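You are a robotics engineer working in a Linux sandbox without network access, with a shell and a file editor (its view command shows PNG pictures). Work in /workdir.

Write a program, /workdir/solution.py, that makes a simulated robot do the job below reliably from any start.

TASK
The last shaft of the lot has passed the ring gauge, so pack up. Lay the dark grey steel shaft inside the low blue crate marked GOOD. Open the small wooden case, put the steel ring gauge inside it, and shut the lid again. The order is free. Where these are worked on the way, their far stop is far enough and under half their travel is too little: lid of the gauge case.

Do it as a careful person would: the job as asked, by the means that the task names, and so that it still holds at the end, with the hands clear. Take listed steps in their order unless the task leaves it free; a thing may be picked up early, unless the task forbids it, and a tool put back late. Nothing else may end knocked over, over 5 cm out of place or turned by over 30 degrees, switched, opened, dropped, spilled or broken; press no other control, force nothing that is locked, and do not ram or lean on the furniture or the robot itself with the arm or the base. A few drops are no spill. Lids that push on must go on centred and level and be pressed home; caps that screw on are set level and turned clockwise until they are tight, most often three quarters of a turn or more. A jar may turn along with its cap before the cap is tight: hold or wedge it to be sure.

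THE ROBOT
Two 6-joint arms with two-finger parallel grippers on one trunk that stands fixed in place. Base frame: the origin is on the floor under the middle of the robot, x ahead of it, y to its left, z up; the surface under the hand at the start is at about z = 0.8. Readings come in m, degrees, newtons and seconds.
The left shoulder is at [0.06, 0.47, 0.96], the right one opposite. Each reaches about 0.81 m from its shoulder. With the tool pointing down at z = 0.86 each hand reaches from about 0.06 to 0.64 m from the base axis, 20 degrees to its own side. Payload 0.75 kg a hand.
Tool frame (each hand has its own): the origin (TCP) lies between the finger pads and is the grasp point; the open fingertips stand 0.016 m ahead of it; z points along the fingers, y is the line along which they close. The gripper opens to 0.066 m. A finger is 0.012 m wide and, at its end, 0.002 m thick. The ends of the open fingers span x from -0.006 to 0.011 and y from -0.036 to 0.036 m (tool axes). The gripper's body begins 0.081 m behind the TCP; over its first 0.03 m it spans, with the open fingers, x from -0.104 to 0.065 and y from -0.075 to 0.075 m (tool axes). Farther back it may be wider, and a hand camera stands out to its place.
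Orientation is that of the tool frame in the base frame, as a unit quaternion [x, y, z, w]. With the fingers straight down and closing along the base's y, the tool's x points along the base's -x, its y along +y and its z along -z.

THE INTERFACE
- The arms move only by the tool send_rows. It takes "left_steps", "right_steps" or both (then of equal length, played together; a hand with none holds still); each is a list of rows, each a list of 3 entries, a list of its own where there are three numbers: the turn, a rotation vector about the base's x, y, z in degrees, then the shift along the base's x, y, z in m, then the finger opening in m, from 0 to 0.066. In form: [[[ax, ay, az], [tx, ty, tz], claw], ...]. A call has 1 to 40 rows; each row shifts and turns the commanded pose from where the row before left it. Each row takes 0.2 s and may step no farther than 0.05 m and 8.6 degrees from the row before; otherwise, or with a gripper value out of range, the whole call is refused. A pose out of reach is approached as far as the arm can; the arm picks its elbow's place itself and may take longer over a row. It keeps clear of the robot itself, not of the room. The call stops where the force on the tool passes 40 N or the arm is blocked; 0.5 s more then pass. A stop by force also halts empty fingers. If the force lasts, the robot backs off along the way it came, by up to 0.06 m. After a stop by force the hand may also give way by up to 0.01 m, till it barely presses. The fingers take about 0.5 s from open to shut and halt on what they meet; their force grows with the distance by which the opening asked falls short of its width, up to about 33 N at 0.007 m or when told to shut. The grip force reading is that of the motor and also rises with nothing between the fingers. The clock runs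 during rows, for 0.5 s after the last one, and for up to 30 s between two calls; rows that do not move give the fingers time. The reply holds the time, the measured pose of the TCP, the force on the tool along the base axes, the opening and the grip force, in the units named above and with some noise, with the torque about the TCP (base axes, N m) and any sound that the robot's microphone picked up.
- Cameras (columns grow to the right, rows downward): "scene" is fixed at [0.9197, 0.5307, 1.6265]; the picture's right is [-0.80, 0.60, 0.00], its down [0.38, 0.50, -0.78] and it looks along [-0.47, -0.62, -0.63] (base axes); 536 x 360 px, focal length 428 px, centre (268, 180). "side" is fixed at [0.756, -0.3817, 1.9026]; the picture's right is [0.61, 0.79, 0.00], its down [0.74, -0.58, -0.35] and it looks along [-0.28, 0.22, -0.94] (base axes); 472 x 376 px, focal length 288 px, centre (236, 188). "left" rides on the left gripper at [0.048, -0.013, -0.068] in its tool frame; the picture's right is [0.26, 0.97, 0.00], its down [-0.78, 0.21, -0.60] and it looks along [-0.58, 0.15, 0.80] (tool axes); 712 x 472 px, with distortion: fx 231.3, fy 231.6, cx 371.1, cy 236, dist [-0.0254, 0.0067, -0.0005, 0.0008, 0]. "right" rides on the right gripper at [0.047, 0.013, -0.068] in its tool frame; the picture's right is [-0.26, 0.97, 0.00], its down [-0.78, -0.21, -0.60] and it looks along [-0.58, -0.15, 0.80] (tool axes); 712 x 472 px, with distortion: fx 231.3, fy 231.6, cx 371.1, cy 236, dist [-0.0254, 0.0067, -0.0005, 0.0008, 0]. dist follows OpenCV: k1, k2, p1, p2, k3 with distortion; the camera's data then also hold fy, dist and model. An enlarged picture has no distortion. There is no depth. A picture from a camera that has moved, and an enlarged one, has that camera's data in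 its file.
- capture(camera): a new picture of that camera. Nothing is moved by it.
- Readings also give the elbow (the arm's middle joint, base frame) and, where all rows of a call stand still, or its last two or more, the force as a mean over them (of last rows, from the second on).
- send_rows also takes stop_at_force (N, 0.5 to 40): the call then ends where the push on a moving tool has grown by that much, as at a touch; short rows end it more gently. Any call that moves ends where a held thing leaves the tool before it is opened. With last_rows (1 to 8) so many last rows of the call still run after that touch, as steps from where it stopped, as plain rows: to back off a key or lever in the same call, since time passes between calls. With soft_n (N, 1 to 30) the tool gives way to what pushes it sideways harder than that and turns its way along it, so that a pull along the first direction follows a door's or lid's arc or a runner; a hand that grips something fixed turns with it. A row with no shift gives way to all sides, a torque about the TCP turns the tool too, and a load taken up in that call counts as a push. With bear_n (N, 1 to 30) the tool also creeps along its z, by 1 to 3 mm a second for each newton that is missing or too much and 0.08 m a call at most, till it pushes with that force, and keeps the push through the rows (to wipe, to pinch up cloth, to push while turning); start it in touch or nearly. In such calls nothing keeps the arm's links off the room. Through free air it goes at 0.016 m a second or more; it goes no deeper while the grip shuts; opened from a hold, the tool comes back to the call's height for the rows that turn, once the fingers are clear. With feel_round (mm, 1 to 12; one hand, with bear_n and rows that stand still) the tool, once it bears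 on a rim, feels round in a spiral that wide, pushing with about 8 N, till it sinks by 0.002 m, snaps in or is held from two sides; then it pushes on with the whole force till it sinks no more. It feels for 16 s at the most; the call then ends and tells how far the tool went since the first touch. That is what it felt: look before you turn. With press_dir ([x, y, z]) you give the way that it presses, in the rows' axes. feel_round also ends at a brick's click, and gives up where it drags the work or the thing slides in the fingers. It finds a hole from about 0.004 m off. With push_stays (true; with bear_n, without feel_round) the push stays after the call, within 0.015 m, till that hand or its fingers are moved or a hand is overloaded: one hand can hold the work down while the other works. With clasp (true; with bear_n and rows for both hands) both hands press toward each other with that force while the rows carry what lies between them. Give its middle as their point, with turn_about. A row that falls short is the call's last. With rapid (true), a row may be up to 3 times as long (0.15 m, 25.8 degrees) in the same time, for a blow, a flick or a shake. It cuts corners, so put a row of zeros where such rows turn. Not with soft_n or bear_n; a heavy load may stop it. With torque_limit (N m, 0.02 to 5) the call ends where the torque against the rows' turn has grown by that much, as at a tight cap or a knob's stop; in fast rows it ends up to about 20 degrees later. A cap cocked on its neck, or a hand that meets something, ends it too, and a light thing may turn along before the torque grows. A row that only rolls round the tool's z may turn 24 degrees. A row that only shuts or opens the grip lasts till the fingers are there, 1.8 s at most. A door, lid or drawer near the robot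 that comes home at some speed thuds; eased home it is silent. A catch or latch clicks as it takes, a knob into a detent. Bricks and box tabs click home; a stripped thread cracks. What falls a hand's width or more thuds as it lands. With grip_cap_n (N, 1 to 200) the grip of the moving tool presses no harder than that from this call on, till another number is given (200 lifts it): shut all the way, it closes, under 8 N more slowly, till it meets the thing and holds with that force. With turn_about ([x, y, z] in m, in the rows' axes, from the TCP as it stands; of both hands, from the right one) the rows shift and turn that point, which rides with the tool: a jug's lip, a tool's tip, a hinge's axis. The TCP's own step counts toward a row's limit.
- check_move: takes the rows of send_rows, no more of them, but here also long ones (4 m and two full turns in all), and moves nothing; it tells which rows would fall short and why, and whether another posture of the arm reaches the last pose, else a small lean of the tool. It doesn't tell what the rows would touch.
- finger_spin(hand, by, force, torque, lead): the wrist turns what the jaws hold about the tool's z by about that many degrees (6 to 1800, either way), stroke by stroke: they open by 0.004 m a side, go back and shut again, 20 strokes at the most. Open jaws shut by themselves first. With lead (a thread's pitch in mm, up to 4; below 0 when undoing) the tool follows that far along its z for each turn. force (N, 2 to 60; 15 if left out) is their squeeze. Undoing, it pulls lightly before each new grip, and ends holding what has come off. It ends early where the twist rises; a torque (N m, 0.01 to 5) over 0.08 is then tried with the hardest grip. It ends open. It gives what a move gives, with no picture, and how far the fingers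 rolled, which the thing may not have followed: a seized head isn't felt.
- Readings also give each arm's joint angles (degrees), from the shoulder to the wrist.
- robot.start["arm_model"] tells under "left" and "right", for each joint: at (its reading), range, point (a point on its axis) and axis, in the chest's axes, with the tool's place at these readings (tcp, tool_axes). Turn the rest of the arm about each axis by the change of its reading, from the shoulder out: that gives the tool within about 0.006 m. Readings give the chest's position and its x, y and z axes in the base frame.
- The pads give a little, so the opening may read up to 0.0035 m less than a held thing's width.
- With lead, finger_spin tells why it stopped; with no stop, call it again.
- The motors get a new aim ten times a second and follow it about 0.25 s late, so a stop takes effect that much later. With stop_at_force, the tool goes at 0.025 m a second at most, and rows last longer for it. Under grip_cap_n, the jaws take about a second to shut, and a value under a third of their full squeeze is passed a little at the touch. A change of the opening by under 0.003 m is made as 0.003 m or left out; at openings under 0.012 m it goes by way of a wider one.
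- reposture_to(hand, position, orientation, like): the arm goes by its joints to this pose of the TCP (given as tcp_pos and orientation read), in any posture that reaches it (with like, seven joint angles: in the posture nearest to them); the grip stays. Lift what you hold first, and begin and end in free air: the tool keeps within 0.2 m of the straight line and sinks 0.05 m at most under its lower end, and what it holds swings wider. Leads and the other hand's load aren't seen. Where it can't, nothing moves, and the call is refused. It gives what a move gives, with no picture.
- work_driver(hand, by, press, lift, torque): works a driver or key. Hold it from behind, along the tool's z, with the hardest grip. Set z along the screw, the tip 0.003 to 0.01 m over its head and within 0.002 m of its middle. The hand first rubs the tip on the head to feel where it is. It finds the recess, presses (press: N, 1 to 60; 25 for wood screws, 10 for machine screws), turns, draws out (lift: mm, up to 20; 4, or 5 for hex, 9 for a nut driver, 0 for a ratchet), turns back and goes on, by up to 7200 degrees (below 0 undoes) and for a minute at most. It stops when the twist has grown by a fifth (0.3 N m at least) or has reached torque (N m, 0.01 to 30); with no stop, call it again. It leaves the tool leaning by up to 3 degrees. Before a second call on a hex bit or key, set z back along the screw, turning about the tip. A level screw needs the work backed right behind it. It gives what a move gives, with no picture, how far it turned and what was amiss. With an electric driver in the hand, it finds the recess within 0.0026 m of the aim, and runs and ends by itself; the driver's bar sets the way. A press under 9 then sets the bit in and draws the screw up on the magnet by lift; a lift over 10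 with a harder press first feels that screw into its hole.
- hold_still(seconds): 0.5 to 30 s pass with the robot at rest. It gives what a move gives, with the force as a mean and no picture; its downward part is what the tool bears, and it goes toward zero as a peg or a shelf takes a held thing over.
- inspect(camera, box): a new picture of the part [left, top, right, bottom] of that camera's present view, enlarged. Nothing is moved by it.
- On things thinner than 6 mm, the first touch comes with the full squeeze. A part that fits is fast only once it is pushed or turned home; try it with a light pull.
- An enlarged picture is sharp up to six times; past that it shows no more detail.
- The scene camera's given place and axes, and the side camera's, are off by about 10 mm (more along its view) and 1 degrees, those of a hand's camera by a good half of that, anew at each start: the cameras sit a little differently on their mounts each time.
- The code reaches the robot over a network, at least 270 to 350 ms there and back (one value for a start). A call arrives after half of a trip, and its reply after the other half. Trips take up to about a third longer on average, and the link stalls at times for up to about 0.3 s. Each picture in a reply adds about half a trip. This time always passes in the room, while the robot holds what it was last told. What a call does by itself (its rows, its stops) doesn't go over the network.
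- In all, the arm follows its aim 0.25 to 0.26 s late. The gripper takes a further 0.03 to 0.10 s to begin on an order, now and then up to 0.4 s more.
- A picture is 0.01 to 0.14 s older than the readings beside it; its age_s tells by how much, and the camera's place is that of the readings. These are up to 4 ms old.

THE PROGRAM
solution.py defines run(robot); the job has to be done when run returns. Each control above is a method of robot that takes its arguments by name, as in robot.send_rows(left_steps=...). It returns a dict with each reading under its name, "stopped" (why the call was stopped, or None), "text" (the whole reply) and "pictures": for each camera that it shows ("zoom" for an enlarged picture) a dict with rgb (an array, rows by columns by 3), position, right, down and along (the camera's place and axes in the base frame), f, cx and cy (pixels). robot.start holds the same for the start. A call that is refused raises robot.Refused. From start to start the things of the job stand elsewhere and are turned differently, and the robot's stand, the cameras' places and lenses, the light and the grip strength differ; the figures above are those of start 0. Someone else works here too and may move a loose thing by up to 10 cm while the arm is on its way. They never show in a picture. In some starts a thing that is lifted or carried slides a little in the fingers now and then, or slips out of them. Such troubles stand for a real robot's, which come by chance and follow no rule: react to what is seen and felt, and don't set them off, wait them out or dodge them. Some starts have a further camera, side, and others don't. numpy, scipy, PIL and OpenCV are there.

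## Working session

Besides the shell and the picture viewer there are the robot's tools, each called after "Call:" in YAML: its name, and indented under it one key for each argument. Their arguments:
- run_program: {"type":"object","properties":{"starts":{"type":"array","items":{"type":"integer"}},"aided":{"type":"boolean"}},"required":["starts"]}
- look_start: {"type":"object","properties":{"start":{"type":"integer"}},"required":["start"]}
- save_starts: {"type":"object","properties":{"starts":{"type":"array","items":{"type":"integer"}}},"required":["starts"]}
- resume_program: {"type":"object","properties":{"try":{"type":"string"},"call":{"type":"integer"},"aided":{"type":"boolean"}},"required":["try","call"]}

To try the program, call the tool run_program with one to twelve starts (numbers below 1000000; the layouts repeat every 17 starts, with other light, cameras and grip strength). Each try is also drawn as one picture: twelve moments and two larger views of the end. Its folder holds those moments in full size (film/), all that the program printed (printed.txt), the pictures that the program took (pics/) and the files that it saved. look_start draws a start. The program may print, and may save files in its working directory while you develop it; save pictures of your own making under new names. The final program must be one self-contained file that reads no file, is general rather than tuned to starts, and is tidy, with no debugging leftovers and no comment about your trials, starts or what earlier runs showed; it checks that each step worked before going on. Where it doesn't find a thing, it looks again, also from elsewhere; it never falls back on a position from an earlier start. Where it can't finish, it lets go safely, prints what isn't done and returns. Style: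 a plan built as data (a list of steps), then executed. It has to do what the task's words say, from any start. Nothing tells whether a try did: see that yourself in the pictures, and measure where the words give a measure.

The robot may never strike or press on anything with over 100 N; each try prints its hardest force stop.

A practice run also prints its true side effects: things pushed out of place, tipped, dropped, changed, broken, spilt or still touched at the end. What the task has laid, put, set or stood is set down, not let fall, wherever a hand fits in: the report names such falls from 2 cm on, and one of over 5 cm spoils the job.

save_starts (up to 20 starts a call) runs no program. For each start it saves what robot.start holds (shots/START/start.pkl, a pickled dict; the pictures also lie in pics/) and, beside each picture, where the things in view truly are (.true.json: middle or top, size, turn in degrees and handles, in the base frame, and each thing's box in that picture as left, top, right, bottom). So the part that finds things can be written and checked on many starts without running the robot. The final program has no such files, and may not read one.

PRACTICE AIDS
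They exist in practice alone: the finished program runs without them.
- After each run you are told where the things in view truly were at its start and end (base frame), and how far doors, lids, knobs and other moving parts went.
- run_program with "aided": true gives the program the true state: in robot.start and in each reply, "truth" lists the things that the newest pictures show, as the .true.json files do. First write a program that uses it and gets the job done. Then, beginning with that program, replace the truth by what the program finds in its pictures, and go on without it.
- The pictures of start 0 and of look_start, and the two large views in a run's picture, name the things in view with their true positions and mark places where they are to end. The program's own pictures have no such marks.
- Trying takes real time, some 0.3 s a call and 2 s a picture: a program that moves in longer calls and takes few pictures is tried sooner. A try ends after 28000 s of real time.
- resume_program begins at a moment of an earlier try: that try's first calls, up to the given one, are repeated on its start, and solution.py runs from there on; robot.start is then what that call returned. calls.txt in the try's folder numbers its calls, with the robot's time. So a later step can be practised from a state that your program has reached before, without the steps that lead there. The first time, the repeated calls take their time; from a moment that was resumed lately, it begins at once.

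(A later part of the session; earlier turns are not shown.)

```bash
cd /workdir; cat dev/p/3_view.py
```

```text
# ---------------------------------------------------------------- pictures
# A hand's frame is the tool frame moved to the middle of the fingertips.

TIPS = frame((0.003, 0.0, 0.016))


def finger_outline(opening, side, length=0.02):
    """The corners of a fingertip's outline as its hand's camera sees it, in the hand's frame."""
    half, end = opening / 2, -0.003
    corners = np.array([[0.005 + 0.198 * length, half + 0.002 + 0.436 * length, end - length],
                        [0.005, half + 0.002, end], [0.005, half, end], [-0.005, half, end],
                        [-0.005 - 0.358 * length, half + 0.098 * length, end - length]])
    return corners * (1, side, 1)


def sample(image, pixels, outside=0.0):
    return map_coordinates(image, [pixels[..., 1], pixels[..., 0]], order=1, cval=outside)


def ramp(value, zero, one):
    return np.clip((value - zero) / (one - zero), 0, 1)


def camera_pose(picture):
    axes = np.array([picture["right"], picture["down"], picture["along"]]).T
    return frame(picture["position"], Rotation.from_matrix(axes).as_matrix())


class View:
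    """A picture and the pose of its camera."""

    def __init__(self, picture, camera):
        self.lens, self.camera = picture, camera
        self.rgb = cv2.GaussianBlur(picture["rgb"].astype(np.float32), (0, 0), 0.6)
        self.clear = np.ones(self.rgb.shape[:2], np.float32)

    def pixels(self, points, camera=None):
        return self.project(local(self.camera if camera is None else camera, points))

    def project(self, points):
        """The pixels of points given in the camera's frame."""
        x, y, z = np.moveaxis(points, -1, 0)
        x, y = (np.where(z > 1e-3, np.clip(v / np.maximum(z, 1e-3), -3, 3), 3) for v in (x, y))
        k1, k2, p1, p2, k3 = self.lens.get("dist", np.zeros(5))
        r = x * x + y * y
        scale = 1 + r * (k1 + r * (k2 + r * k3))
        u = x * scale + 2 * p1 * x * y + p2 * (r + 2 * x * x)
        v = y * scale + p1 * (r + 2 * y * y) + 2 * p2 * x * y
        return np.stack([u * self.lens["f"] + self.lens["cx"] - 0.5,
                         v * self.lens.get("fy", self.lens["f"]) + self.lens["cy"] - 0.5], -1)

    def hide(self, outline):
        """Take no notice of a convex patch of the picture."""
        hull = cv2.convexHull(outline.round().astype(np.int32))
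        cv2.fillPoly(self.clear, [hull], 0)
        cv2.polylines(self.clear, [hull], True, 0, 9)

    def hide_fingers(self, hand, opening):
        for side in (-1, 1):
            outline = self.pixels(placed(hand, finger_outline(opening, side)))
            outline[0] += 30 * (outline[0] - outline[1])
            outline[4] += 30 * (outline[4] - outline[3])
            self.hide(outline)

    def evidence(self, colour):
        """For each pixel, from 0 to 1, how well it has this kind of colour."""
        red, green, blue = np.moveaxis(self.rgb, -1, 0)
        greenness = (green - red) / (np.maximum(green, red) + 10)
        on_bench = (greenness > 0.15) & (green > blue + 3)
        bench = np.median(greenness[on_bench]) if on_bench.mean() > 0.02 else 0.4
        is_blue = ramp(blue - red, 42, 75) * ramp(blue - green, -20, -4)
        glare = 0.12 * ramp(red, 240, 252)
        is_wood = (ramp(glare - greenness, 0.03, 0.12) * ramp((green - blue) / (green + 10), 0.02, 0.12)
                   * ramp(green / (red + 1), 0.3, 0.42) * ramp(blue / (green + 1), 0.15, 0.3))
        pale = ramp(greenness / bench, 0.8, 0.45) * ramp(greenness, -0.25, -0.12) * (1 - is_wood)
        return {"blue": is_blue, "wood": is_wood, "steel": pale, "grey": pale * (1 - is_blue)}[colour]

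    def contrast(self, colour):
        """A picture that is darker on a thing of this colour than around it."""
        if colour == "blue":
            return -60 * self.evidence(colour)
        greenness = self.rgb[..., 1] - self.rgb[..., 0]
        return greenness if colour == "wood" else np.abs(greenness)

    def patch(self, corners):
        """The pixels that span a convex part, whose corners are given in the camera's frame."""
        points = np.linspace(corners[:, None], corners[None], 8).reshape(-1, 3)
        return self.project(points[points[:, 2] > 0.01])

    def explained(self, colour, parts):
        """How much of a colour in and around some convex parts, given in the camera's frame, lies in them."""
        outside = np.ones(self.clear.shape, np.uint8)
        for patch in filter(len, map(self.patch, parts)):
            cv2.fillPoly(outside, [cv2.convexHull(patch.round().astype(np.int32))], 0)
        away, weight = cv2.distanceTransform(outside, cv2.DIST_L2, 3), self.evidence(colour) * self.clear
        return weight[away < 4].sum() / (weight[away < 80].sum() + 1)

    def from_above(self, image, xs, ys, height, unknown):
        """The image as it falls on a grid of places at one height."""
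        pixels = self.pixels(grid(xs, ys, [height]))
        seen = sample(self.clear, pixels)
        values = seen * sample(image, pixels) + (1 - seen) * unknown
        return values.reshape(len(xs), len(ys)).astype(np.float32)


def search(view, thing, area, level=BENCH, lid=LID_SHUT):
    """How well the thing matches the picture at best within an area, and in which state."""
    cell, evidence, (inside, beside) = thing.cell, view.evidence(thing.colour), thing.marks(lid)
    pad = int(np.linalg.norm(np.vstack([inside, *beside])[:, :2], axis=1).max() / cell) + 2
    counts = [int((high - low) / cell) + 1 for low, high in zip(*area)]
    xs, ys = (low + cell * np.arange(-pad, count + pad) for low, count in zip(area[0], counts))
    layers = {}

    def mean_at(points, yaw):
        total = np.zeros(counts, np.float32)
        for x, y, height in placed(frame(turn=(0, 0, yaw)), points):
            height = round(height, 3)
            if height not in layers:
                layers[height] = view.from_above(evidence, xs, ys, level + height, 0.35)
            i, j = pad + round(x / cell), pad + round(y / cell)
            total += layers[height][i:i + counts[0], j:j + counts[1]]
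        return total / len(points)

    best = (-1.0, None)
    for yaw in thing.yaws:
        around = [np.minimum(mean_at(group, yaw), mean_at(group + thing.height * UP, yaw)) for group in beside]
        scores = mean_at(inside, yaw) - (np.max(around, 0) + np.mean(around, 0)) / 2
        scores = cv2.GaussianBlur(scores, (0, 0), 0.6)
        i, j = np.unravel_index(np.argmax(scores), counts)
        if scores[i, j] > best[0]:
            best = (float(scores[i, j]), np.array([xs[pad + i], ys[pad + j], yaw, lid]))
    return best


def flattened(rays):
    """A projection that shows all of some rays: it looks along the axis of a narrow cone round them."""
    units, axis = rays / np.linalg.norm(rays, axis=1)[:, None], -UP
    for step in range(2, 30):
        axis = axis + (units[np.argmin(units @ axis)] - axis) / step
    axes = np.linalg.svd(axis[None])[2]
    return lambda rays: (rays @ axes[1:].T / np.maximum(np.abs(rays @ axes[:1].T), 1e-3)).astype(np.float32)


def silhouette(parts, eye):
    """Points spread evenly over the outline of convex parts, as seen from an eye. For each point it
    gives itself, one a little farther along and one inside its part, as weights of the corners."""
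    rays, firsts = np.vstack(parts) - eye, np.cumsum([0] + [len(part) for part in parts])
    flat, corner, lengths, rows = flattened(rays), np.eye(len(rays)), np.linalg.norm(rays, axis=1), []
    hulls = [first + cv2.convexHull(flat(part - eye), returnPoints=False)[:, 0] for first, part in zip(firsts, parts)]
    for hull, first, last in zip(hulls, firsts, firsts[1:]):
        others = [flat(rays[other]) for other in hulls if other is not hull]
        for a, b in zip(hull, np.roll(hull, 1)):
            angle = np.arccos(min(rays[a] @ rays[b] / (lengths[a] * lengths[b]), 1 - 1e-9))
            count = int(angle / 0.018) + 1
            sines = np.sin(angle * (np.arange(count) + 0.5) / count)
            for share in lengths[a] * sines / (lengths[a] * sines + lengths[b] * sines[::-1]):
                along = corner[b] - corner[a]
                point = corner[a] + share * along
                spot = flat(point @ rays).tolist()
                if all(cv2.pointPolygonTest(other, spot, True) < -0.004 for other in others):
                    rows.append((point, point + 0.02 * along, point + 0.02 * (corner[first:last].mean(0) - point)))
    return np.swapaxes(rows, 0, 1)


def find_edges(view, contrast, pixels, widths):
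    """The strongest rise of contrast across an outline, within some width of each of its points.

    Returns the edges' places, the outward normals, which points are in view and which of
    those have an edge."""
    spots, ahead, inner = pixels
    normals = (ahead - spots)[:, ::-1] * (1, -1)
    normals *= (np.sign(((spots - inner) * normals).sum(1)) / (np.linalg.norm(normals, axis=1) + 1e-9))[:, None]
    steps = np.arange(-np.ceil(widths.max()) - 2, np.ceil(widths.max()) + 2.1, 0.5)
    line = spots[:, None] + steps[:, None] * normals[:, None]
    clear = sample(view.clear, line) > 0.99
    rise = 2 * gaussian_filter1d(sample(contrast, line), 2.0, axis=1, order=1, mode="nearest")
    rise *= cv2.erode(clear.astype(np.uint8), np.ones((1, 7), np.uint8))
    away = np.abs(steps) / widths[:, None]
    peak = np.argmax(np.where(away <= 1, rise * np.exp(-0.5 * away ** 2), -np.inf), axis=1)
    before, top, after = (rise[np.arange(len(peak)), peak + k] for k in (-1, 0, 1))
    offset = steps[peak] + np.clip(0.25 * (before - after) / np.minimum(before - 2 * top + after, -1e-6), -0.5, 0.5)
    in_view = clear[:, np.abs(steps) <= 2].all(1)
    return spots + offset[:, None] * normals, normals, in_view, in_view & (top > 2.5)


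def slopes_of(function, values):
    here = function(values)
    return np.stack([(function(values + 1e-5 * unit) - here) / 1e-5 for unit in np.eye(len(values))], -1)


def robust_fit(misses, values, prior, sigma):
    """Least squares with a Gaussian prior (mean, covariance), discounting large misses.

    Returns the values and their covariance."""
    mean, firmness = prior[0], np.linalg.inv(prior[1])
    for _ in range(3):
        miss, slopes = misses(values), slopes_of(misses, values)
        share = min(1.0, 25 / len(miss))    # neighbouring edge points err alike
        weights = share / sigma ** 2 / (1 + (miss / (2 * sigma)) ** 2) ** 2
        curvature = slopes.T @ (weights[:, None] * slopes) + firmness
        values = values - np.linalg.solve(curvature, slopes.T @ (weights * miss) + firmness @ (values - mean))
    return values, np.linalg.inv(curvature)


def fit_outline(view, contrast, outline, locate, prior, slack, widest=30):
    """Pull a modelled outline onto the picture's edges, searching less widely each round.

    outline(values) gives weights as silhouette does, locate(values, weights) their points in the
    camera's frame; the last value is how much wider than modelled the thing appears. Returns the
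    values, their covariance, and the share of the visible outline that lies on edges."""
    values, points = prior[0], outline(prior[0])[0]
    slopes = slopes_of(lambda trial: locate(trial, points), values)[:, :2]
    doubt = np.sqrt(np.median(((slopes @ prior[1]) * slopes).sum((1, 2))))
    for progress in np.linspace(0, 1, 6):
        weights = outline(values)
        points = locate(values, weights)
        scales = view.lens["f"] / np.linalg.norm(points[0], axis=1)
        sigmas = np.maximum(slack * scales, 0.4)
        widths = np.clip(2 * doubt * scales, 4, widest) ** (1 - progress) * np.maximum(1.5 * sigmas, 2) ** progress
        edges, normals, in_view, found = find_edges(view, contrast, view.project(points), widths)
        if found.sum() < 12:
            return *prior, 0.0

        def misses(trial, spots=weights[0][found], edges=edges[found], normals=normals[found], sigmas=sigmas[found]):
            return ((view.project(locate(trial, spots)) - edges) * normals).sum(1) + trial[-1] * sigmas

        values, covariance = robust_fit(misses, values, prior, np.maximum(sigmas, widths / 3)[found])
    return values, covariance, (np.abs(misses(values)) < 1 + sigmas[found]).sum() / in_view.sum()


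def fit_mount(view, nominal, opening):
    """Where a hand's camera truly sits in the hand's frame, from the fingertips that it shows."""
    rows = []
    for side in (-1, 1):
        corners = finger_outline(opening, side)
        for a, b, count in ((0, 1, 14), (2, 3, 8), (3, 4, 14)):
            along = corners[b] - corners[a]
            for point in corners[a] + np.linspace(0.1, 0.9, count)[:, None] * along:
                rows.append((point, point + 0.02 * along, point + 0.02 * (corners.mean(0) - point)))
    points, brightness = np.swapaxes(rows, 0, 1), view.rgb.max(2)
    normals = find_edges(view, brightness, view.pixels(points, nominal), np.full(len(rows), 2.0))[1]
    shifts = grid(*[np.arange(-0.016, 0.0161, 0.001)] * 2, np.arange(-0.016, 0.0161, 0.002))
    spots = view.pixels(points[0] - shifts[:, None], nominal)
    rises = sample(brightness, spots + 3 * normals) - sample(brightness, spots - 3 * normals)
    shift = shifts[np.argmax(np.clip(rises, -40, 40).sum(1))]
    prior = (np.r_[shift, np.zeros(4)], np.diag(np.square([0.005] * 3 + [0.4 * DEG] * 3 + [0.5])))
    values, _, share = fit_outline(
        view, brightness, lambda _: points,
        lambda trial, spots: local(shifted(nominal, trial[:6]), spots), prior, 0.0, widest=5)
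    return shifted(nominal, values[:6]), share
```

```bash
cd /workdir; cat dev/p/4_arm.py
```

```text
# ---------------------------------------------------------------- the estimate

class Belief:
    """One Gaussian estimate over several groups of values."""

    def __init__(self):
        self.slots, self.mean, self.covariance = {}, np.zeros(0), np.zeros((0, 0))

    def __contains__(self, key):
        return key in self.slots

    def __getitem__(self, key):
        return self.mean[self.slots[key]]

    def copy(self):
        other = Belief()
        other.slots, other.mean, other.covariance = dict(self.slots), self.mean.copy(), self.covariance.copy()
        return other

    def adopt(self, other):
        self.slots, self.mean, self.covariance = other.slots, other.mean, other.covariance

    def renew(self, key, mean, sigmas):
        """Replace all that was known of one group."""
        if key not in self.slots:
            self.slots[key] = len(self.mean) + np.arange(len(sigmas))
            self.mean, self.covariance = (np.pad(old, (0, len(sigmas))) for old in (self.mean, self.covariance))
        slot = self.slots[key]
        self.mean[slot] = mean
        self.covariance[slot] = self.covariance[:, slot] = 0
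        self.covariance[slot, slot] = np.square(sigmas)

    def loosen(self, key, sigmas):
        self.covariance[self.slots[key], self.slots[key]] += np.square(sigmas)

    def marginal(self, keys):
        slot = np.concatenate([self.slots[key] for key in keys])
        return self.mean[slot], self.covariance[np.ix_(slot, slot)]

    def absorb(self, keys, mean, covariance):
        """Take over a better estimate of some groups, and what follows from it for the others."""
        slot = np.concatenate([self.slots[key] for key in keys])
        old_mean, old_covariance = self.marginal(keys)
        gain = np.linalg.solve(old_covariance, self.covariance[slot]).T
        self.mean = self.mean + gain @ (mean - old_mean)
        self.covariance = self.covariance + gain @ (covariance - old_covariance) @ gain.T


# ---------------------------------------------------------------- the arms
# An aim is a hand's (x, y, z, yaw, roll, pitch). With no angles the fingers point down and close
# along y; pitch leans them ahead, about the line along which they close.

OPEN = 0.066
DOWN = np.diag([-1.0, 1.0, -1.0])
WRIST = 0.216           # from the fingertips back to the wrist's centre
REACH = 0.594           # from the shoulder to the wrist's centre, with a little to spare
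TWIST = 160 * DEG       # how far the hand can turn from the arm's plane
PLAY = np.radians([[-0.2, -2.0, -0.65, -0.1, -0.2, -0.3],   # by so much a command leads its joint, going
                   [0.2, 0.0, 0.2, 0.1, 0.2, 0.3]])         # one way and the other
STEADY_ERROR = [2 * DEG] * 6 + [0.003] * 3                  # of the joints' readings and the arm's base
DRIFT = np.array([0.08 * DEG] * 6 + [0.0003] * 3)           # how these may change from look to look
POSTURE_ERROR = [0.0012] * 3 + [0.4 * DEG] * 3              # what these leave of the hand's error
GRIPPER = np.vstack([box_edges(low, high) for low, high in (
    ((-0.042, -0.076, -0.116), (0.028, 0.076, -0.090)),     # rail
    ((0.028, -0.025, -0.116), (0.064, 0.025, -0.088)),      # hand camera
    ((-0.118, -0.027, -0.155), (-0.050, 0.027, -0.113)),    # bracket
    ((-0.035, -0.035, -0.250), (0.035, 0.035, -0.116)))])   # wrist


def gripper_points(opening):
    """Points on the gripper's surface, in the hand's frame."""
    depth, ahead, outer, side = grid(np.arange(0, 0.09, 0.008), (0, 1), (0, 1), (-1, 1)).T
    x = np.where(ahead, np.maximum(-0.0055 - 0.38 * depth, -0.032), np.minimum(0.0055 + 0.28 * depth, 0.025))
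    y = side * (opening / 2 + outer * np.minimum(0.002 + 0.43 * depth, 0.026))
    return np.vstack([GRIPPER, np.c_[x, y, -depth]])


def turn_at(aims):
    angles = np.reshape(aims, (-1, 6))[:, 3:] * (1, 1, -1)
    return (Rotation.from_euler("ZXY", angles).as_matrix() @ DOWN).reshape(np.shape(aims)[:-1] + (3, 3))


def carried(aims, points):
    """Where points of the hand's frame lie at each aim."""
    return np.asarray(points) @ np.swapaxes(turn_at(aims), -1, -2) + np.asarray(aims)[..., None, :3]


def backed(aims, distance, aside=0.0):
    """The aims drawn back along the fingers, and aside toward the hand's camera."""
    return np.concatenate([carried(aims, [(aside, 0, -distance)])[..., 0, :], aims[..., 3:]], -1)


def lifted(aims, height):
    return aims + np.array([0, 0, height, 0, 0, 0])


def aims_on(state, aims):
    """Aims given in a thing's frame, in the base frame."""
    aims = np.asarray(aims, float)
    return np.concatenate([placed(stance(state), aims[..., :3]), aims[..., 3:] + (state[2], 0, 0)], -1)


class Arm:
    """One arm: where its hand truly is, and how to get it somewhere."""

    def __init__(self, robot, side, belief):
        self.robot, self.side, self.belief = robot, side, belief
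        model = robot.start["arm_model"][side]
        chest = frame(robot.start["chest position"], np.transpose(robot.start["chest axes"]))
        self.turning = np.any(model["axis"], axis=1)
        self.axes = np.array(model["axis"])[self.turning] @ chest[:3, :3].T
        self.pivots = placed(chest, model["point"])[self.turning]
        self.zero = np.radians(model["at"])[self.turning]
        self.home = chest @ frame(model["tcp"], Rotation.from_matrix(np.transpose(model["tool_axes"])).as_matrix()) @ TIPS
        self.shoulder = self.pivots[1]
        self.errors = ((side, "steady"), (side, "posture"))
        belief.renew(self.errors[0], 0, STEADY_ERROR)
        belief.renew(self.errors[1], 0, POSTURE_ERROR)
        self.read(robot.start)
        self.lead = PLAY.mean(0)
        self.claw, self.parked = OPEN, False
        self.load = self.load_points = self.pitch = None    # what it holds, where, and how it took it
        self.stated_mount = self.mount = self.field = None

    def forward(self, joints):
        """The hand's pose at these joint angles, and how it changes with each."""
        motion, lines = np.eye(4), []
        for axis, pivot, angle in zip(self.axes, self.pivots, joints - self.zero):
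            lines.append((motion[:3, :3] @ axis, placed(motion, pivot)))
            turn = cv2.Rodrigues(axis * angle)[0]
            motion = motion @ frame(pivot - turn @ pivot, turn)
        pose, (axes, pivots) = motion @ self.home, np.swapaxes(lines, 0, 1)
        return pose, np.vstack([np.cross(axes, pose[:3, 3] - pivots).T, axes.T])

    def inverse(self, goal, joints):
        for _ in range(5):
            pose, slopes = self.forward(joints)
            joints = joints + np.linalg.solve(slopes.T @ slopes + 1e-5 * np.eye(6), slopes.T @ difference(goal, pose))
        return joints

    def read(self, reply):
        tool = frame(reply[self.side + "_tcp_pos"], Rotation.from_quat(reply[self.side + "_orientation"]).as_matrix())
        self.joints = self.inverse(tool @ TIPS, np.radians(reply[self.side + "_joint angles"])[self.turning])
        self.opening = reply[self.side + "_opening"]

    def hand(self, errors=None):
        """The hand's true pose, given the errors of the readings."""
        errors = self.belief.marginal(self.errors)[0] if errors is None else errors
        return shifted(self.forward(self.joints + errors[:6])[0], errors[9:15] + np.r_[errors[6:9], 0, 0, 0])

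    def joints_for(self, aim, near):
        errors = self.belief.marginal(self.errors)[0]
        goal = shifted(frame(aim[:3], turn_at(aim)), -errors[9:15] - np.r_[errors[6:9], 0, 0, 0])
        return self.inverse(goal, near + errors[:6]) - errors[:6]

    def aim(self):
        hand = self.hand()
        return np.r_[hand[:3, 3], Rotation.from_matrix(hand[:3, :3] @ DOWN).as_euler("ZXY") * (1, 1, -1)]

    def posture(self, aims):
        """For each aim, the wrist's place from the shoulder, and the hand's turn from the arm's plane."""
        wrist = backed(aims, WRIST)[..., :3] - self.shoulder
        return wrist, wrapped(aims[..., 3] - np.arctan2(wrist[..., 1], wrist[..., 0]))

    def strain(self, aims):
        """How awkward each aim is for this arm; infinite where it is out of reach."""
        wrist, twist = self.posture(aims)
        stretch = np.linalg.norm(wrist, axis=-1)
        cost = (np.hypot(aims[..., 4], aims[..., 5]) / (25 * DEG)) ** 2 + 5 * ramp(stretch, 0.54, REACH) ** 3
        return np.where((stretch < REACH) & (np.abs(twist) < TWIST), cost + 0.3 * (twist / TWIST) ** 2, np.inf)

    def way(self, *corners):
        """Short steps along straight lines from aim to aim, drawn in where they are out of reach."""
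        corners = np.array(corners)
        wrist, twist = self.posture(corners)
        corners[:, 3] = np.arctan2(wrist[:, 1], wrist[:, 0]) + twist
        steps = []
        for start, end in zip(corners, corners[1:]):
            count = max(np.linalg.norm((end - start)[:3]) / 0.02, np.linalg.norm((end - start)[3:]) / (5 * DEG))
            steps.extend(np.linspace(start, end, int(count) + 2)[1:])
        steps = np.array(steps)
        wrist = self.posture(steps)[0]
        allowed = np.sqrt(np.maximum((REACH + 0.002) ** 2 - wrist[:, 2] ** 2, 0))
        steps[:, :2] -= wrist[:, :2] * np.maximum(1 - allowed / np.linalg.norm(wrist[:, :2], axis=1), 0)[:, None]
        return steps

    def tool(self, joints):
        return self.forward(joints)[0] @ np.linalg.inv(TIPS)

    def rows_between(self, start, end):
        """The rows that change the commanded pose as much as the tool's between two postures."""
        change = difference(self.tool(end), self.tool(start))
        count = int(max(np.linalg.norm(change[:3]) / 0.045, np.linalg.norm(change[3:]) / (8 * DEG))) + 1
        return [[np.degrees(change[3:] / count).tolist(), (change[:3] / count).tolist(), self.claw]] * count

    def send(self, rows, **options):
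        """Send rows and a last one that stands still; returns why the robot stopped, if it did."""
        rows = rows + [[[0, 0, 0], [0, 0, 0], self.claw]]
        for first in range(0, len(rows), 40):
            reply = self.robot.send_rows(**{self.side + "_steps": rows[first:first + 40]}, **options)
            self.read(reply)
            if reply["stopped"]:
                self.lead = np.zeros(6)
                return reply["stopped"]
        return None

    def follow(self, aims, **options):
        """Move through aims, leading each joint by its play; returns why the robot stopped, if it did."""
        joints, rows = self.joints, []
        for aim in self.way(self.aim(), *aims):
            ahead = self.joints_for(aim, joints)
            lead = np.clip(self.lead + 15 * (ahead - joints), *PLAY)
            rows += self.rows_between(joints + self.lead, ahead + lead)
            joints, self.lead = ahead, lead
        self.parked = False
        stopped = self.send(rows, **options)
        if self.load and self.opening < 0.004:
            raise Trouble(f"the {self.load.name} slipped out of the fingers")
        return stopped

    def move(self, *aims, within=0.006):
        """Move through aims, and go on till the fingertips are near enough to the last one."""
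        for _ in range(3):
            stopped = self.follow(aims)
            if stopped:
                raise Trouble(f"the {self.side} arm was stopped: {stopped}")
            aims = self.way(aims[-1], aims[-1])
            if np.linalg.norm((self.aim()[:3] - aims[-1, :3]) / within) < 1:
                break

    def grip(self, opening, force=200):
        """Take all strain off the joints, then set the fingers."""
        rows = self.rows_between(self.joints + self.lead, self.joints + PLAY.mean(0))
        self.lead, self.claw = PLAY.mean(0), opening
        self.send(rows, grip_cap_n=force)

    def calibrate(self):
        """Find how the camera truly sits on the hand; returns how well the fingers fit."""
        picture = self.robot.capture(camera=self.side)["pictures"][self.side]
        self.stated_mount = np.linalg.inv(self.forward(self.joints)[0]) @ camera_pose(picture)
        self.mount, share = fit_mount(View(picture, self.stated_mount), self.stated_mount, self.opening)
        self.field = View(picture, self.mount)
        self.field.hide_fingers(np.eye(4), OPEN)
        return share

    def unseen(self, aims, points):
        """For each aim, the share of some points that are out of the picture or behind the fingers."""
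        in_hand = (points - aims[:, None, :3]) @ turn_at(aims)
        clear = cv2.erode(np.pad(self.field.clear[1:-1, 1:-1], 1), np.ones((41, 41), np.uint8))
        return 1 - sample(clear, self.field.pixels(in_hand)).mean(1)

    def view(self):
        picture = self.robot.capture(camera=self.side)["pictures"][self.side]
        self.joints = self.inverse(camera_pose(picture) @ np.linalg.inv(self.stated_mount), self.joints)
        view = View(picture, self.hand() @ self.mount)
        view.hide_fingers(self.hand(), self.opening)
        if self.load:
            points = self.load_points[local(self.mount, self.load_points)[:, 2] > 0.01]
            view.hide(view.pixels(points, self.mount))
        return view
```

```bash
cd /workdir; sed -n 1,260p dev/p/5_job.py
```

```text
# ---------------------------------------------------------------- what is known of the bench

BENCH_SOLID = (np.eye(4), (-1, -2, 0), (2, 2, BENCH - 0.006))


class Scene:
    """Where the things are, as far as the cameras have shown."""

    def __init__(self):
        self.belief, self.seen = Belief(), set()

    def __contains__(self, thing):
        return thing in self.belief

    def __getitem__(self, thing):
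        """A thing's state; None stands for the bench."""
        return np.zeros(4) if thing is None else self.belief[thing]

    def expect(self, thing, state, belief=None):
        """Note roughly where a thing is."""
        sigmas = (0.03, 0.03, 1e-3 if thing is RING else 0.2, 0.15 if state[3] > 3 * DEG else 1e-3)
        (belief or self.belief).renew(thing, state, sigmas)

    def doubt(self, arm, thing):
        """Take neither a thing's place nor the estimate of this arm on trust any more."""
        self.seen.discard((arm, thing))
        self.belief.loosen(arm.errors[0], 6 * DRIFT)

    def holder_at(self, spot):
        for holder, (half_size, _) in INSIDES.items():
            if holder in self and (np.abs(local(stance(self[holder]), np.r_[spot[:2], 0])[:2]) < half_size).all():
                return holder
        return None

    def level(self, thing, spot):
        """The height of what a thing at this spot lies on."""
        holder = self.holder_at(spot) if thing in (SHAFT, RING) else None
        return BENCH + (INSIDES[holder][1] if holder else 0)

    def obstacles(self, without=None, lid=None):
        boxes = [BENCH_SOLID]
        for thing in THINGS:
            if thing in self and thing is not without:
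                solids = thing.solids(self[thing][3] if lid is None else lid)
                boxes += [(stance(self[thing]) @ pose, low, high) for pose, low, high in solids]
        return boxes

    def measure(self, arm, view, thing, guess=None):
        """Fit a thing's outline in a hand's view: where it is believed to be, or else near a guess.

        Returns the share of the outline that fits, and the belief that follows from the fit."""
        def corners(values):
            return [placed(stance(values[15:19], level), part) for part in thing.parts(values[18])]

        def outline(values):
            return silhouette(corners(values), (arm.hand(values) @ arm.mount)[:3, 3])

        def locate(values, weights):
            return local(arm.hand(values) @ arm.mount, weights @ np.vstack(corners(values)))

        belief, keys = self.belief.copy(), (*arm.errors, thing, "bias")
        belief.loosen(arm.errors[0], DRIFT)
        if guess is not None:
            self.expect(thing, guess, belief)
            if (arm, thing) in self.seen:   # either the thing has moved or the arm's estimate is off
                belief.loosen(arm.errors[0], 6 * DRIFT)
        level = self.level(thing, belief[thing])
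        belief.renew(arm.errors[1], 0, POSTURE_ERROR)
        belief.renew("bias", 0, [1.0])
        values, covariance, share = fit_outline(
            view, view.contrast(thing.colour), outline, locate, belief.marginal(keys), thing.slack)
        belief.absorb(keys, values, covariance)
        if thing is CASE:
            share *= view.explained(thing.colour, [local(arm.hand(values) @ arm.mount, part) for part in corners(values)])
        self.report = dict(outline=view.project(locate(values, outline(values)[0])))  #DEV
        return share, belief

    def lids(self, thing, in_doubt):
        """The angles at which a thing's lid may stand."""
        known = self[thing][3] if thing in self else LID_SHUT
        others = (LID_SHUT, LID_OPEN) if thing is CASE and in_doubt else ()
        return [known] + [lid for lid in others if abs(lid - known) > 10 * DEG]

    def guesses(self, view, thing, spot, in_doubt):
        """The states from which to fit a thing that is sought round a spot."""
        if thing in self:
            yield self[thing]
        for lid in self.lids(thing, in_doubt):
            score, state = search(view, thing, (spot[:2] - 0.15, spot[:2] + 0.15), self.level(thing, spot), lid)
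            if thing in self:
                state[2] = self[thing][2] + wrapped(state[2] - self[thing][2], np.pi)
            if score > 0.3:
                yield state

    def look(self, arm, thing, spot, in_doubt=False):
        """Seek a thing round a spot with a hand's camera and measure it; tells whether it is there."""
        view = arm.view()
        fits = [self.measure(arm, view, thing)] if (arm, thing) in self.seen else []
        if not fits or fits[0][0] < 0.85:
            fits += [self.measure(arm, view, thing, guess) for guess in self.guesses(view, thing, spot, in_doubt)]
        if thing is CASE and in_doubt:      # when it is shut, only its tab tells its front from its back
            fits += [self.measure(arm, view, thing, belief[thing] + (0, 0, np.pi, 0))
                     for share, belief in fits if share > 0.5 and belief[thing][3] < 10 * DEG]
        best = max((share for share, _ in fits), default=0)
        if best < 0.65:
            return False
        self.belief.adopt(next(belief for share, belief in fits if share > best - 0.04))
        self.seen.add((arm, thing))
        return True

    def survey(self, views, thing):
        """The states in which the fixed cameras see a thing, the likeliest first."""
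        hits = [search(view, thing, thing.area, BENCH, lid) for view in views for lid in self.lids(thing, thing in self)]
        return [state for score, state in sorted(hits, key=lambda hit: -hit[0]) if score > 0.35]


# ---------------------------------------------------------------- choosing the hand's aims

@dataclass(frozen=True)
class Hold:
    width: tuple    # the least and the greatest opening that tell that the thing is held
    gape: float     # the opening on the way to it
    release: float  # the opening that lets it go


HOLDS = {SHAFT: Hold((0.005, 0.013), 0.044, 0.024),
         RING: Hold((0.026, 0.035), 0.056, 0.044),
         CASE: Hold((0.024, 0.031), OPEN, 0.055)}
GRASP_HEIGHT = 0.005                        # the middle of the shaft and of the ring
PINCH = np.array([0.056, 0.0, 0.023])       # where the fingers pinch the tab, in the lid's frame
PITCHES = np.radians([0, 10, -10, 15, 20, -20, 25, 30, 35, 40, 45])
RELAY_COST = 3.0


def choose(arm, options, opening, obstacles, extra=0.0):
    """The cost and the number of the best option; each is a list of aims that the hand has to take."""
    def crowding(aims, points):
        wanted = 0.003 - 0.25 * np.maximum(points[:, 2], -0.1)
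        room = (clearance(carried(aims, points), obstacles) / wanted).min((-2, -1))
        return np.where(room > 0.2, 10 * np.maximum(1 - room, 0) ** 2, np.inf)

    points, costs, best = gripper_points(opening), arm.strain(options).max(1) + extra, (np.inf, 0)
    if costs.min() < np.inf:
        cheapest = np.argsort(costs)[:min(4000, np.isfinite(costs).sum())]
        at_least = costs[cheapest] + crowding(options[cheapest, :1], points[::7])
        for bound, k in sorted(zip(at_least, cheapest))[:300]:
            if bound < best[0]:
                best = min(best, (costs[k] + crowding(options[k], points), k))
    return best


def choose_grasp(scene, arm, thing, pitch):
    """The cost of taking the shaft or the ring at this pitch, and the aim in its frame."""
    height = scene.level(thing, scene[thing]) - BENCH + GRASP_HEIGHT
    yaws = (0, np.pi) if thing is SHAFT else np.arange(0, 360, 10) * DEG
    aims = backed(grid([0], [0], [height], yaws, np.arange(-15, 16, 5) * DEG, [pitch]), -GRASP_HEIGHT)
    options = aims_on(scene[thing], np.stack([aims, backed(aims, 0.04), lifted(aims, 0.06)], 1))
    cost, k = choose(arm, options, HOLDS[thing].gape, scene.obstacles(without=thing), (aims[:, 4] / (5 * DEG)) ** 2)
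    return cost, aims[k]


def berths_in_crate(pitch):
    aims = grid(np.arange(-0.06, 0.02, 0.005), np.arange(-0.06, 0.061, 0.01), [CRATE_FLOOR + GRASP_HEIGHT],
                np.arange(-55, 56, 5) * DEG, np.arange(-30, 31, 5) * DEG, [pitch])
    ends = np.abs(aims[:, :2]) + SHAFT_LENGTH / 2 * np.abs([np.cos(aims[:, 3]), np.sin(aims[:, 3])]).T
    fits = (CRATE_INNER - ends).min(1) > 0.016
    spare = (CRATE_INNER - ends - (0.03, 0)).min(1)     # other shafts lie along an end wall
    extra = 3 * ramp(spare, 0.04, 0.015) ** 2 + 8 * ramp(spare, 0.015, -0.01) + (aims[:, 4] / (25 * DEG)) ** 2
    return aims[fits], extra[fits]


def berths_in_case(pitch):
    aims = grid((0.002, 0.008), (-0.02, 0, 0.02), [CASE_FLOOR + GRASP_HEIGHT], np.arange(0, 360, 15) * DEG,
                np.radians([-10, 0, 10]), pitch + np.radians([-10, 0, 10]))
    return aims, (aims[:, 1] / 0.04) ** 2 + (np.hypot(aims[:, 4], aims[:, 5] - pitch) / (10 * DEG)) ** 2


def berths_on_bench(scene, arm, thing, pitch):
    """Free places that the other arm can reach, too."""
    aims = grid(np.arange(0.33, 0.46, 0.025), np.arange(-0.2, 0.201, 0.025), [GRASP_HEIGHT],
                np.arange(0, 360, 30) * DEG, [0], [0])
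    covered = carried(lifted(aims, BENCH), box_edges(*thing.solids(0)[0][1:], spacing=0.03))
    room = clearance(covered, scene.obstacles(without=thing)[1:]).min(1)
    away = np.linalg.norm(aims[:, :2] - arm.shoulder[:2] * (1, -1), axis=1)
    aims[:, 5] = pitch
    return aims, 10 * ramp(room, 0.07, 0.02) + 4 * ramp(away, 0.45, 0.65) + 10 * ramp(covered[..., 0].min(1), 0.3, 0.27)


def choose_berth(scene, arm, thing, holder, pitch):
    """The cost of leaving a thing in a holder, or with none on the bench, and the aim in its frame."""
    aims, extra = (berths_in_crate(pitch) if holder is CRATE else
                   berths_in_case(pitch) if holder is CASE else berths_on_bench(scene, arm, thing, pitch))
    aims = backed(aims, -GRASP_HEIGHT)
    options = aims_on(scene[holder], np.stack([aims, lifted(aims, 0.03), lifted(aims, 0.06)], 1))
    cost, k = choose(arm, options, HOLDS[thing].release, scene.obstacles(without=thing), extra)
    return cost, aims[k]


def choose_route(scene, arms, thing, holder):
    """Which arm takes the thing, at what pitch, and whether to the holder or only to the other arm."""
    berths = {(arm, pitch): choose_berth(scene, arm, thing, holder, pitch)[0] for arm in arms for pitch in PITCHES}
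    routes = []
    for (arm, pitch), berth in berths.items():
        grasp = choose_grasp(scene, arm, thing, pitch)[0]
        onward = RELAY_COST + min(cost for (other, _), cost in berths.items() if other is not arm)
        routes.append((grasp + berth, arm, pitch, holder))
        if grasp + onward < grasp + berth:
            routes.append((grasp + onward + choose_berth(scene, arm, thing, None, pitch)[0], arm, pitch, None))
    cost, *route = min(routes, key=lambda route: route[0])
    print("route %.1f" % cost, route[0].side, round(route[1] / DEG), route[2] and route[2].name)  #DEV
    if cost == np.inf:
        raise Trouble(f"the {thing.name} is out of reach")
    return route


def choose_swing(scene, arms, goal):
    """The arm that swings the lid to an angle, and its aims in the case's frame.

    The fingers close on the tab's sides, so that it can turn between them as on a pivot. Where the
    lid stands steep, the pivot's friction would drag the light case along and a push would tip it
    up: there the hand turns with the lid, and draws on it a little."""
    angles = np.linspace(scene[CASE][3], goal, 9)
    arc = np.array([placed(swing(angle), PINCH) for angle in angles])
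    arc[:, 2] += 0.002 * (ramp(angles, 30 * DEG, 50 * DEG) - ramp(angles[0], 30 * DEG, 50 * DEG) * (np.arange(9) == 0))
    ways = grid((0, np.pi), np.radians([-10, 0, 10]), np.arange(-30, 41, 5) * DEG, np.arange(0, 61, 10) * DEG)
    yaw, roll, last_lean, turn = ways.T[..., None]
    lean = last_lean - np.minimum(LID_OPEN - angles, turn)
    paths = backed(np.stack(np.broadcast_arrays(*arc.T, yaw, roll, lean * np.cos(yaw)), -1), -0.006)
    options = aims_on(scene[CASE], np.concatenate([paths[:, ::4], backed(paths[:, ::8], 0.03)], 1))
    obstacles, extra = scene.obstacles(lid=LID_SHUT), (roll / (5 * DEG)) ** 2 + 8 * ramp(turn, 60 * DEG, 0) ** 2
    cost, k, arm = min(((*choose(arm, options, HOLDS[CASE].release, obstacles, extra[:, 0]), arm) for arm in arms),
                       key=lambda plan: plan[0])
    print("swing %.1f" % cost, arm.side, np.degrees(ways[k]))  #DEV
    if cost == np.inf:
        raise Trouble("the lid is out of reach")
    return arm, paths[k]


def choose_outlook(scene, arm, thing, state):
    """An aim from which the hand's camera sees a thing in this state, if there is one."""
    azimuth = np.arctan2(*(state[:2] - arm.shoulder[:2])[::-1])
    turns = grid(state[:1], state[1:2], [BENCH], azimuth + np.radians([0, -30, 30, -60, 60]), [0], np.arange(0, 60, 4) * DEG)
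    steps = grid(thing.sight + np.array([0, 0.04]), (-0.02, 0.01, 0.04, 0.07, 0.14, 0.2))
    aims = np.vstack([backed(turns, *step) for step in steps])
    eyes, level = carried(aims, [arm.mount[:3, 3]]), scene.level(thing, state)
    target = np.r_[state[:2], level + thing.height]
    sight_lines = target + np.linspace(0.15, 1, 20)[:, None] * (eyes - target)
    extra = (8 * ramp(clearance(sight_lines, scene.obstacles(without=thing)).min(1), 0.02, 0)
             + 8 * arm.unseen(aims, placed(stance(state, level), np.vstack(thing.parts(state[3]))))
             + 20 * np.linalg.norm(eyes[:, 0] - target, axis=1))
    cost, k = choose(arm, aims[:, None], OPEN, scene.obstacles(without=arm.load), extra)
    return aims[k] if cost < np.inf else None


# ---------------------------------------------------------------- the job

class Job:
    def __init__(self, robot):
        self.robot, self.scene = robot, Scene()
        self.arms = [Arm(robot, side, self.scene.belief) for side in ("left", "right")]
```

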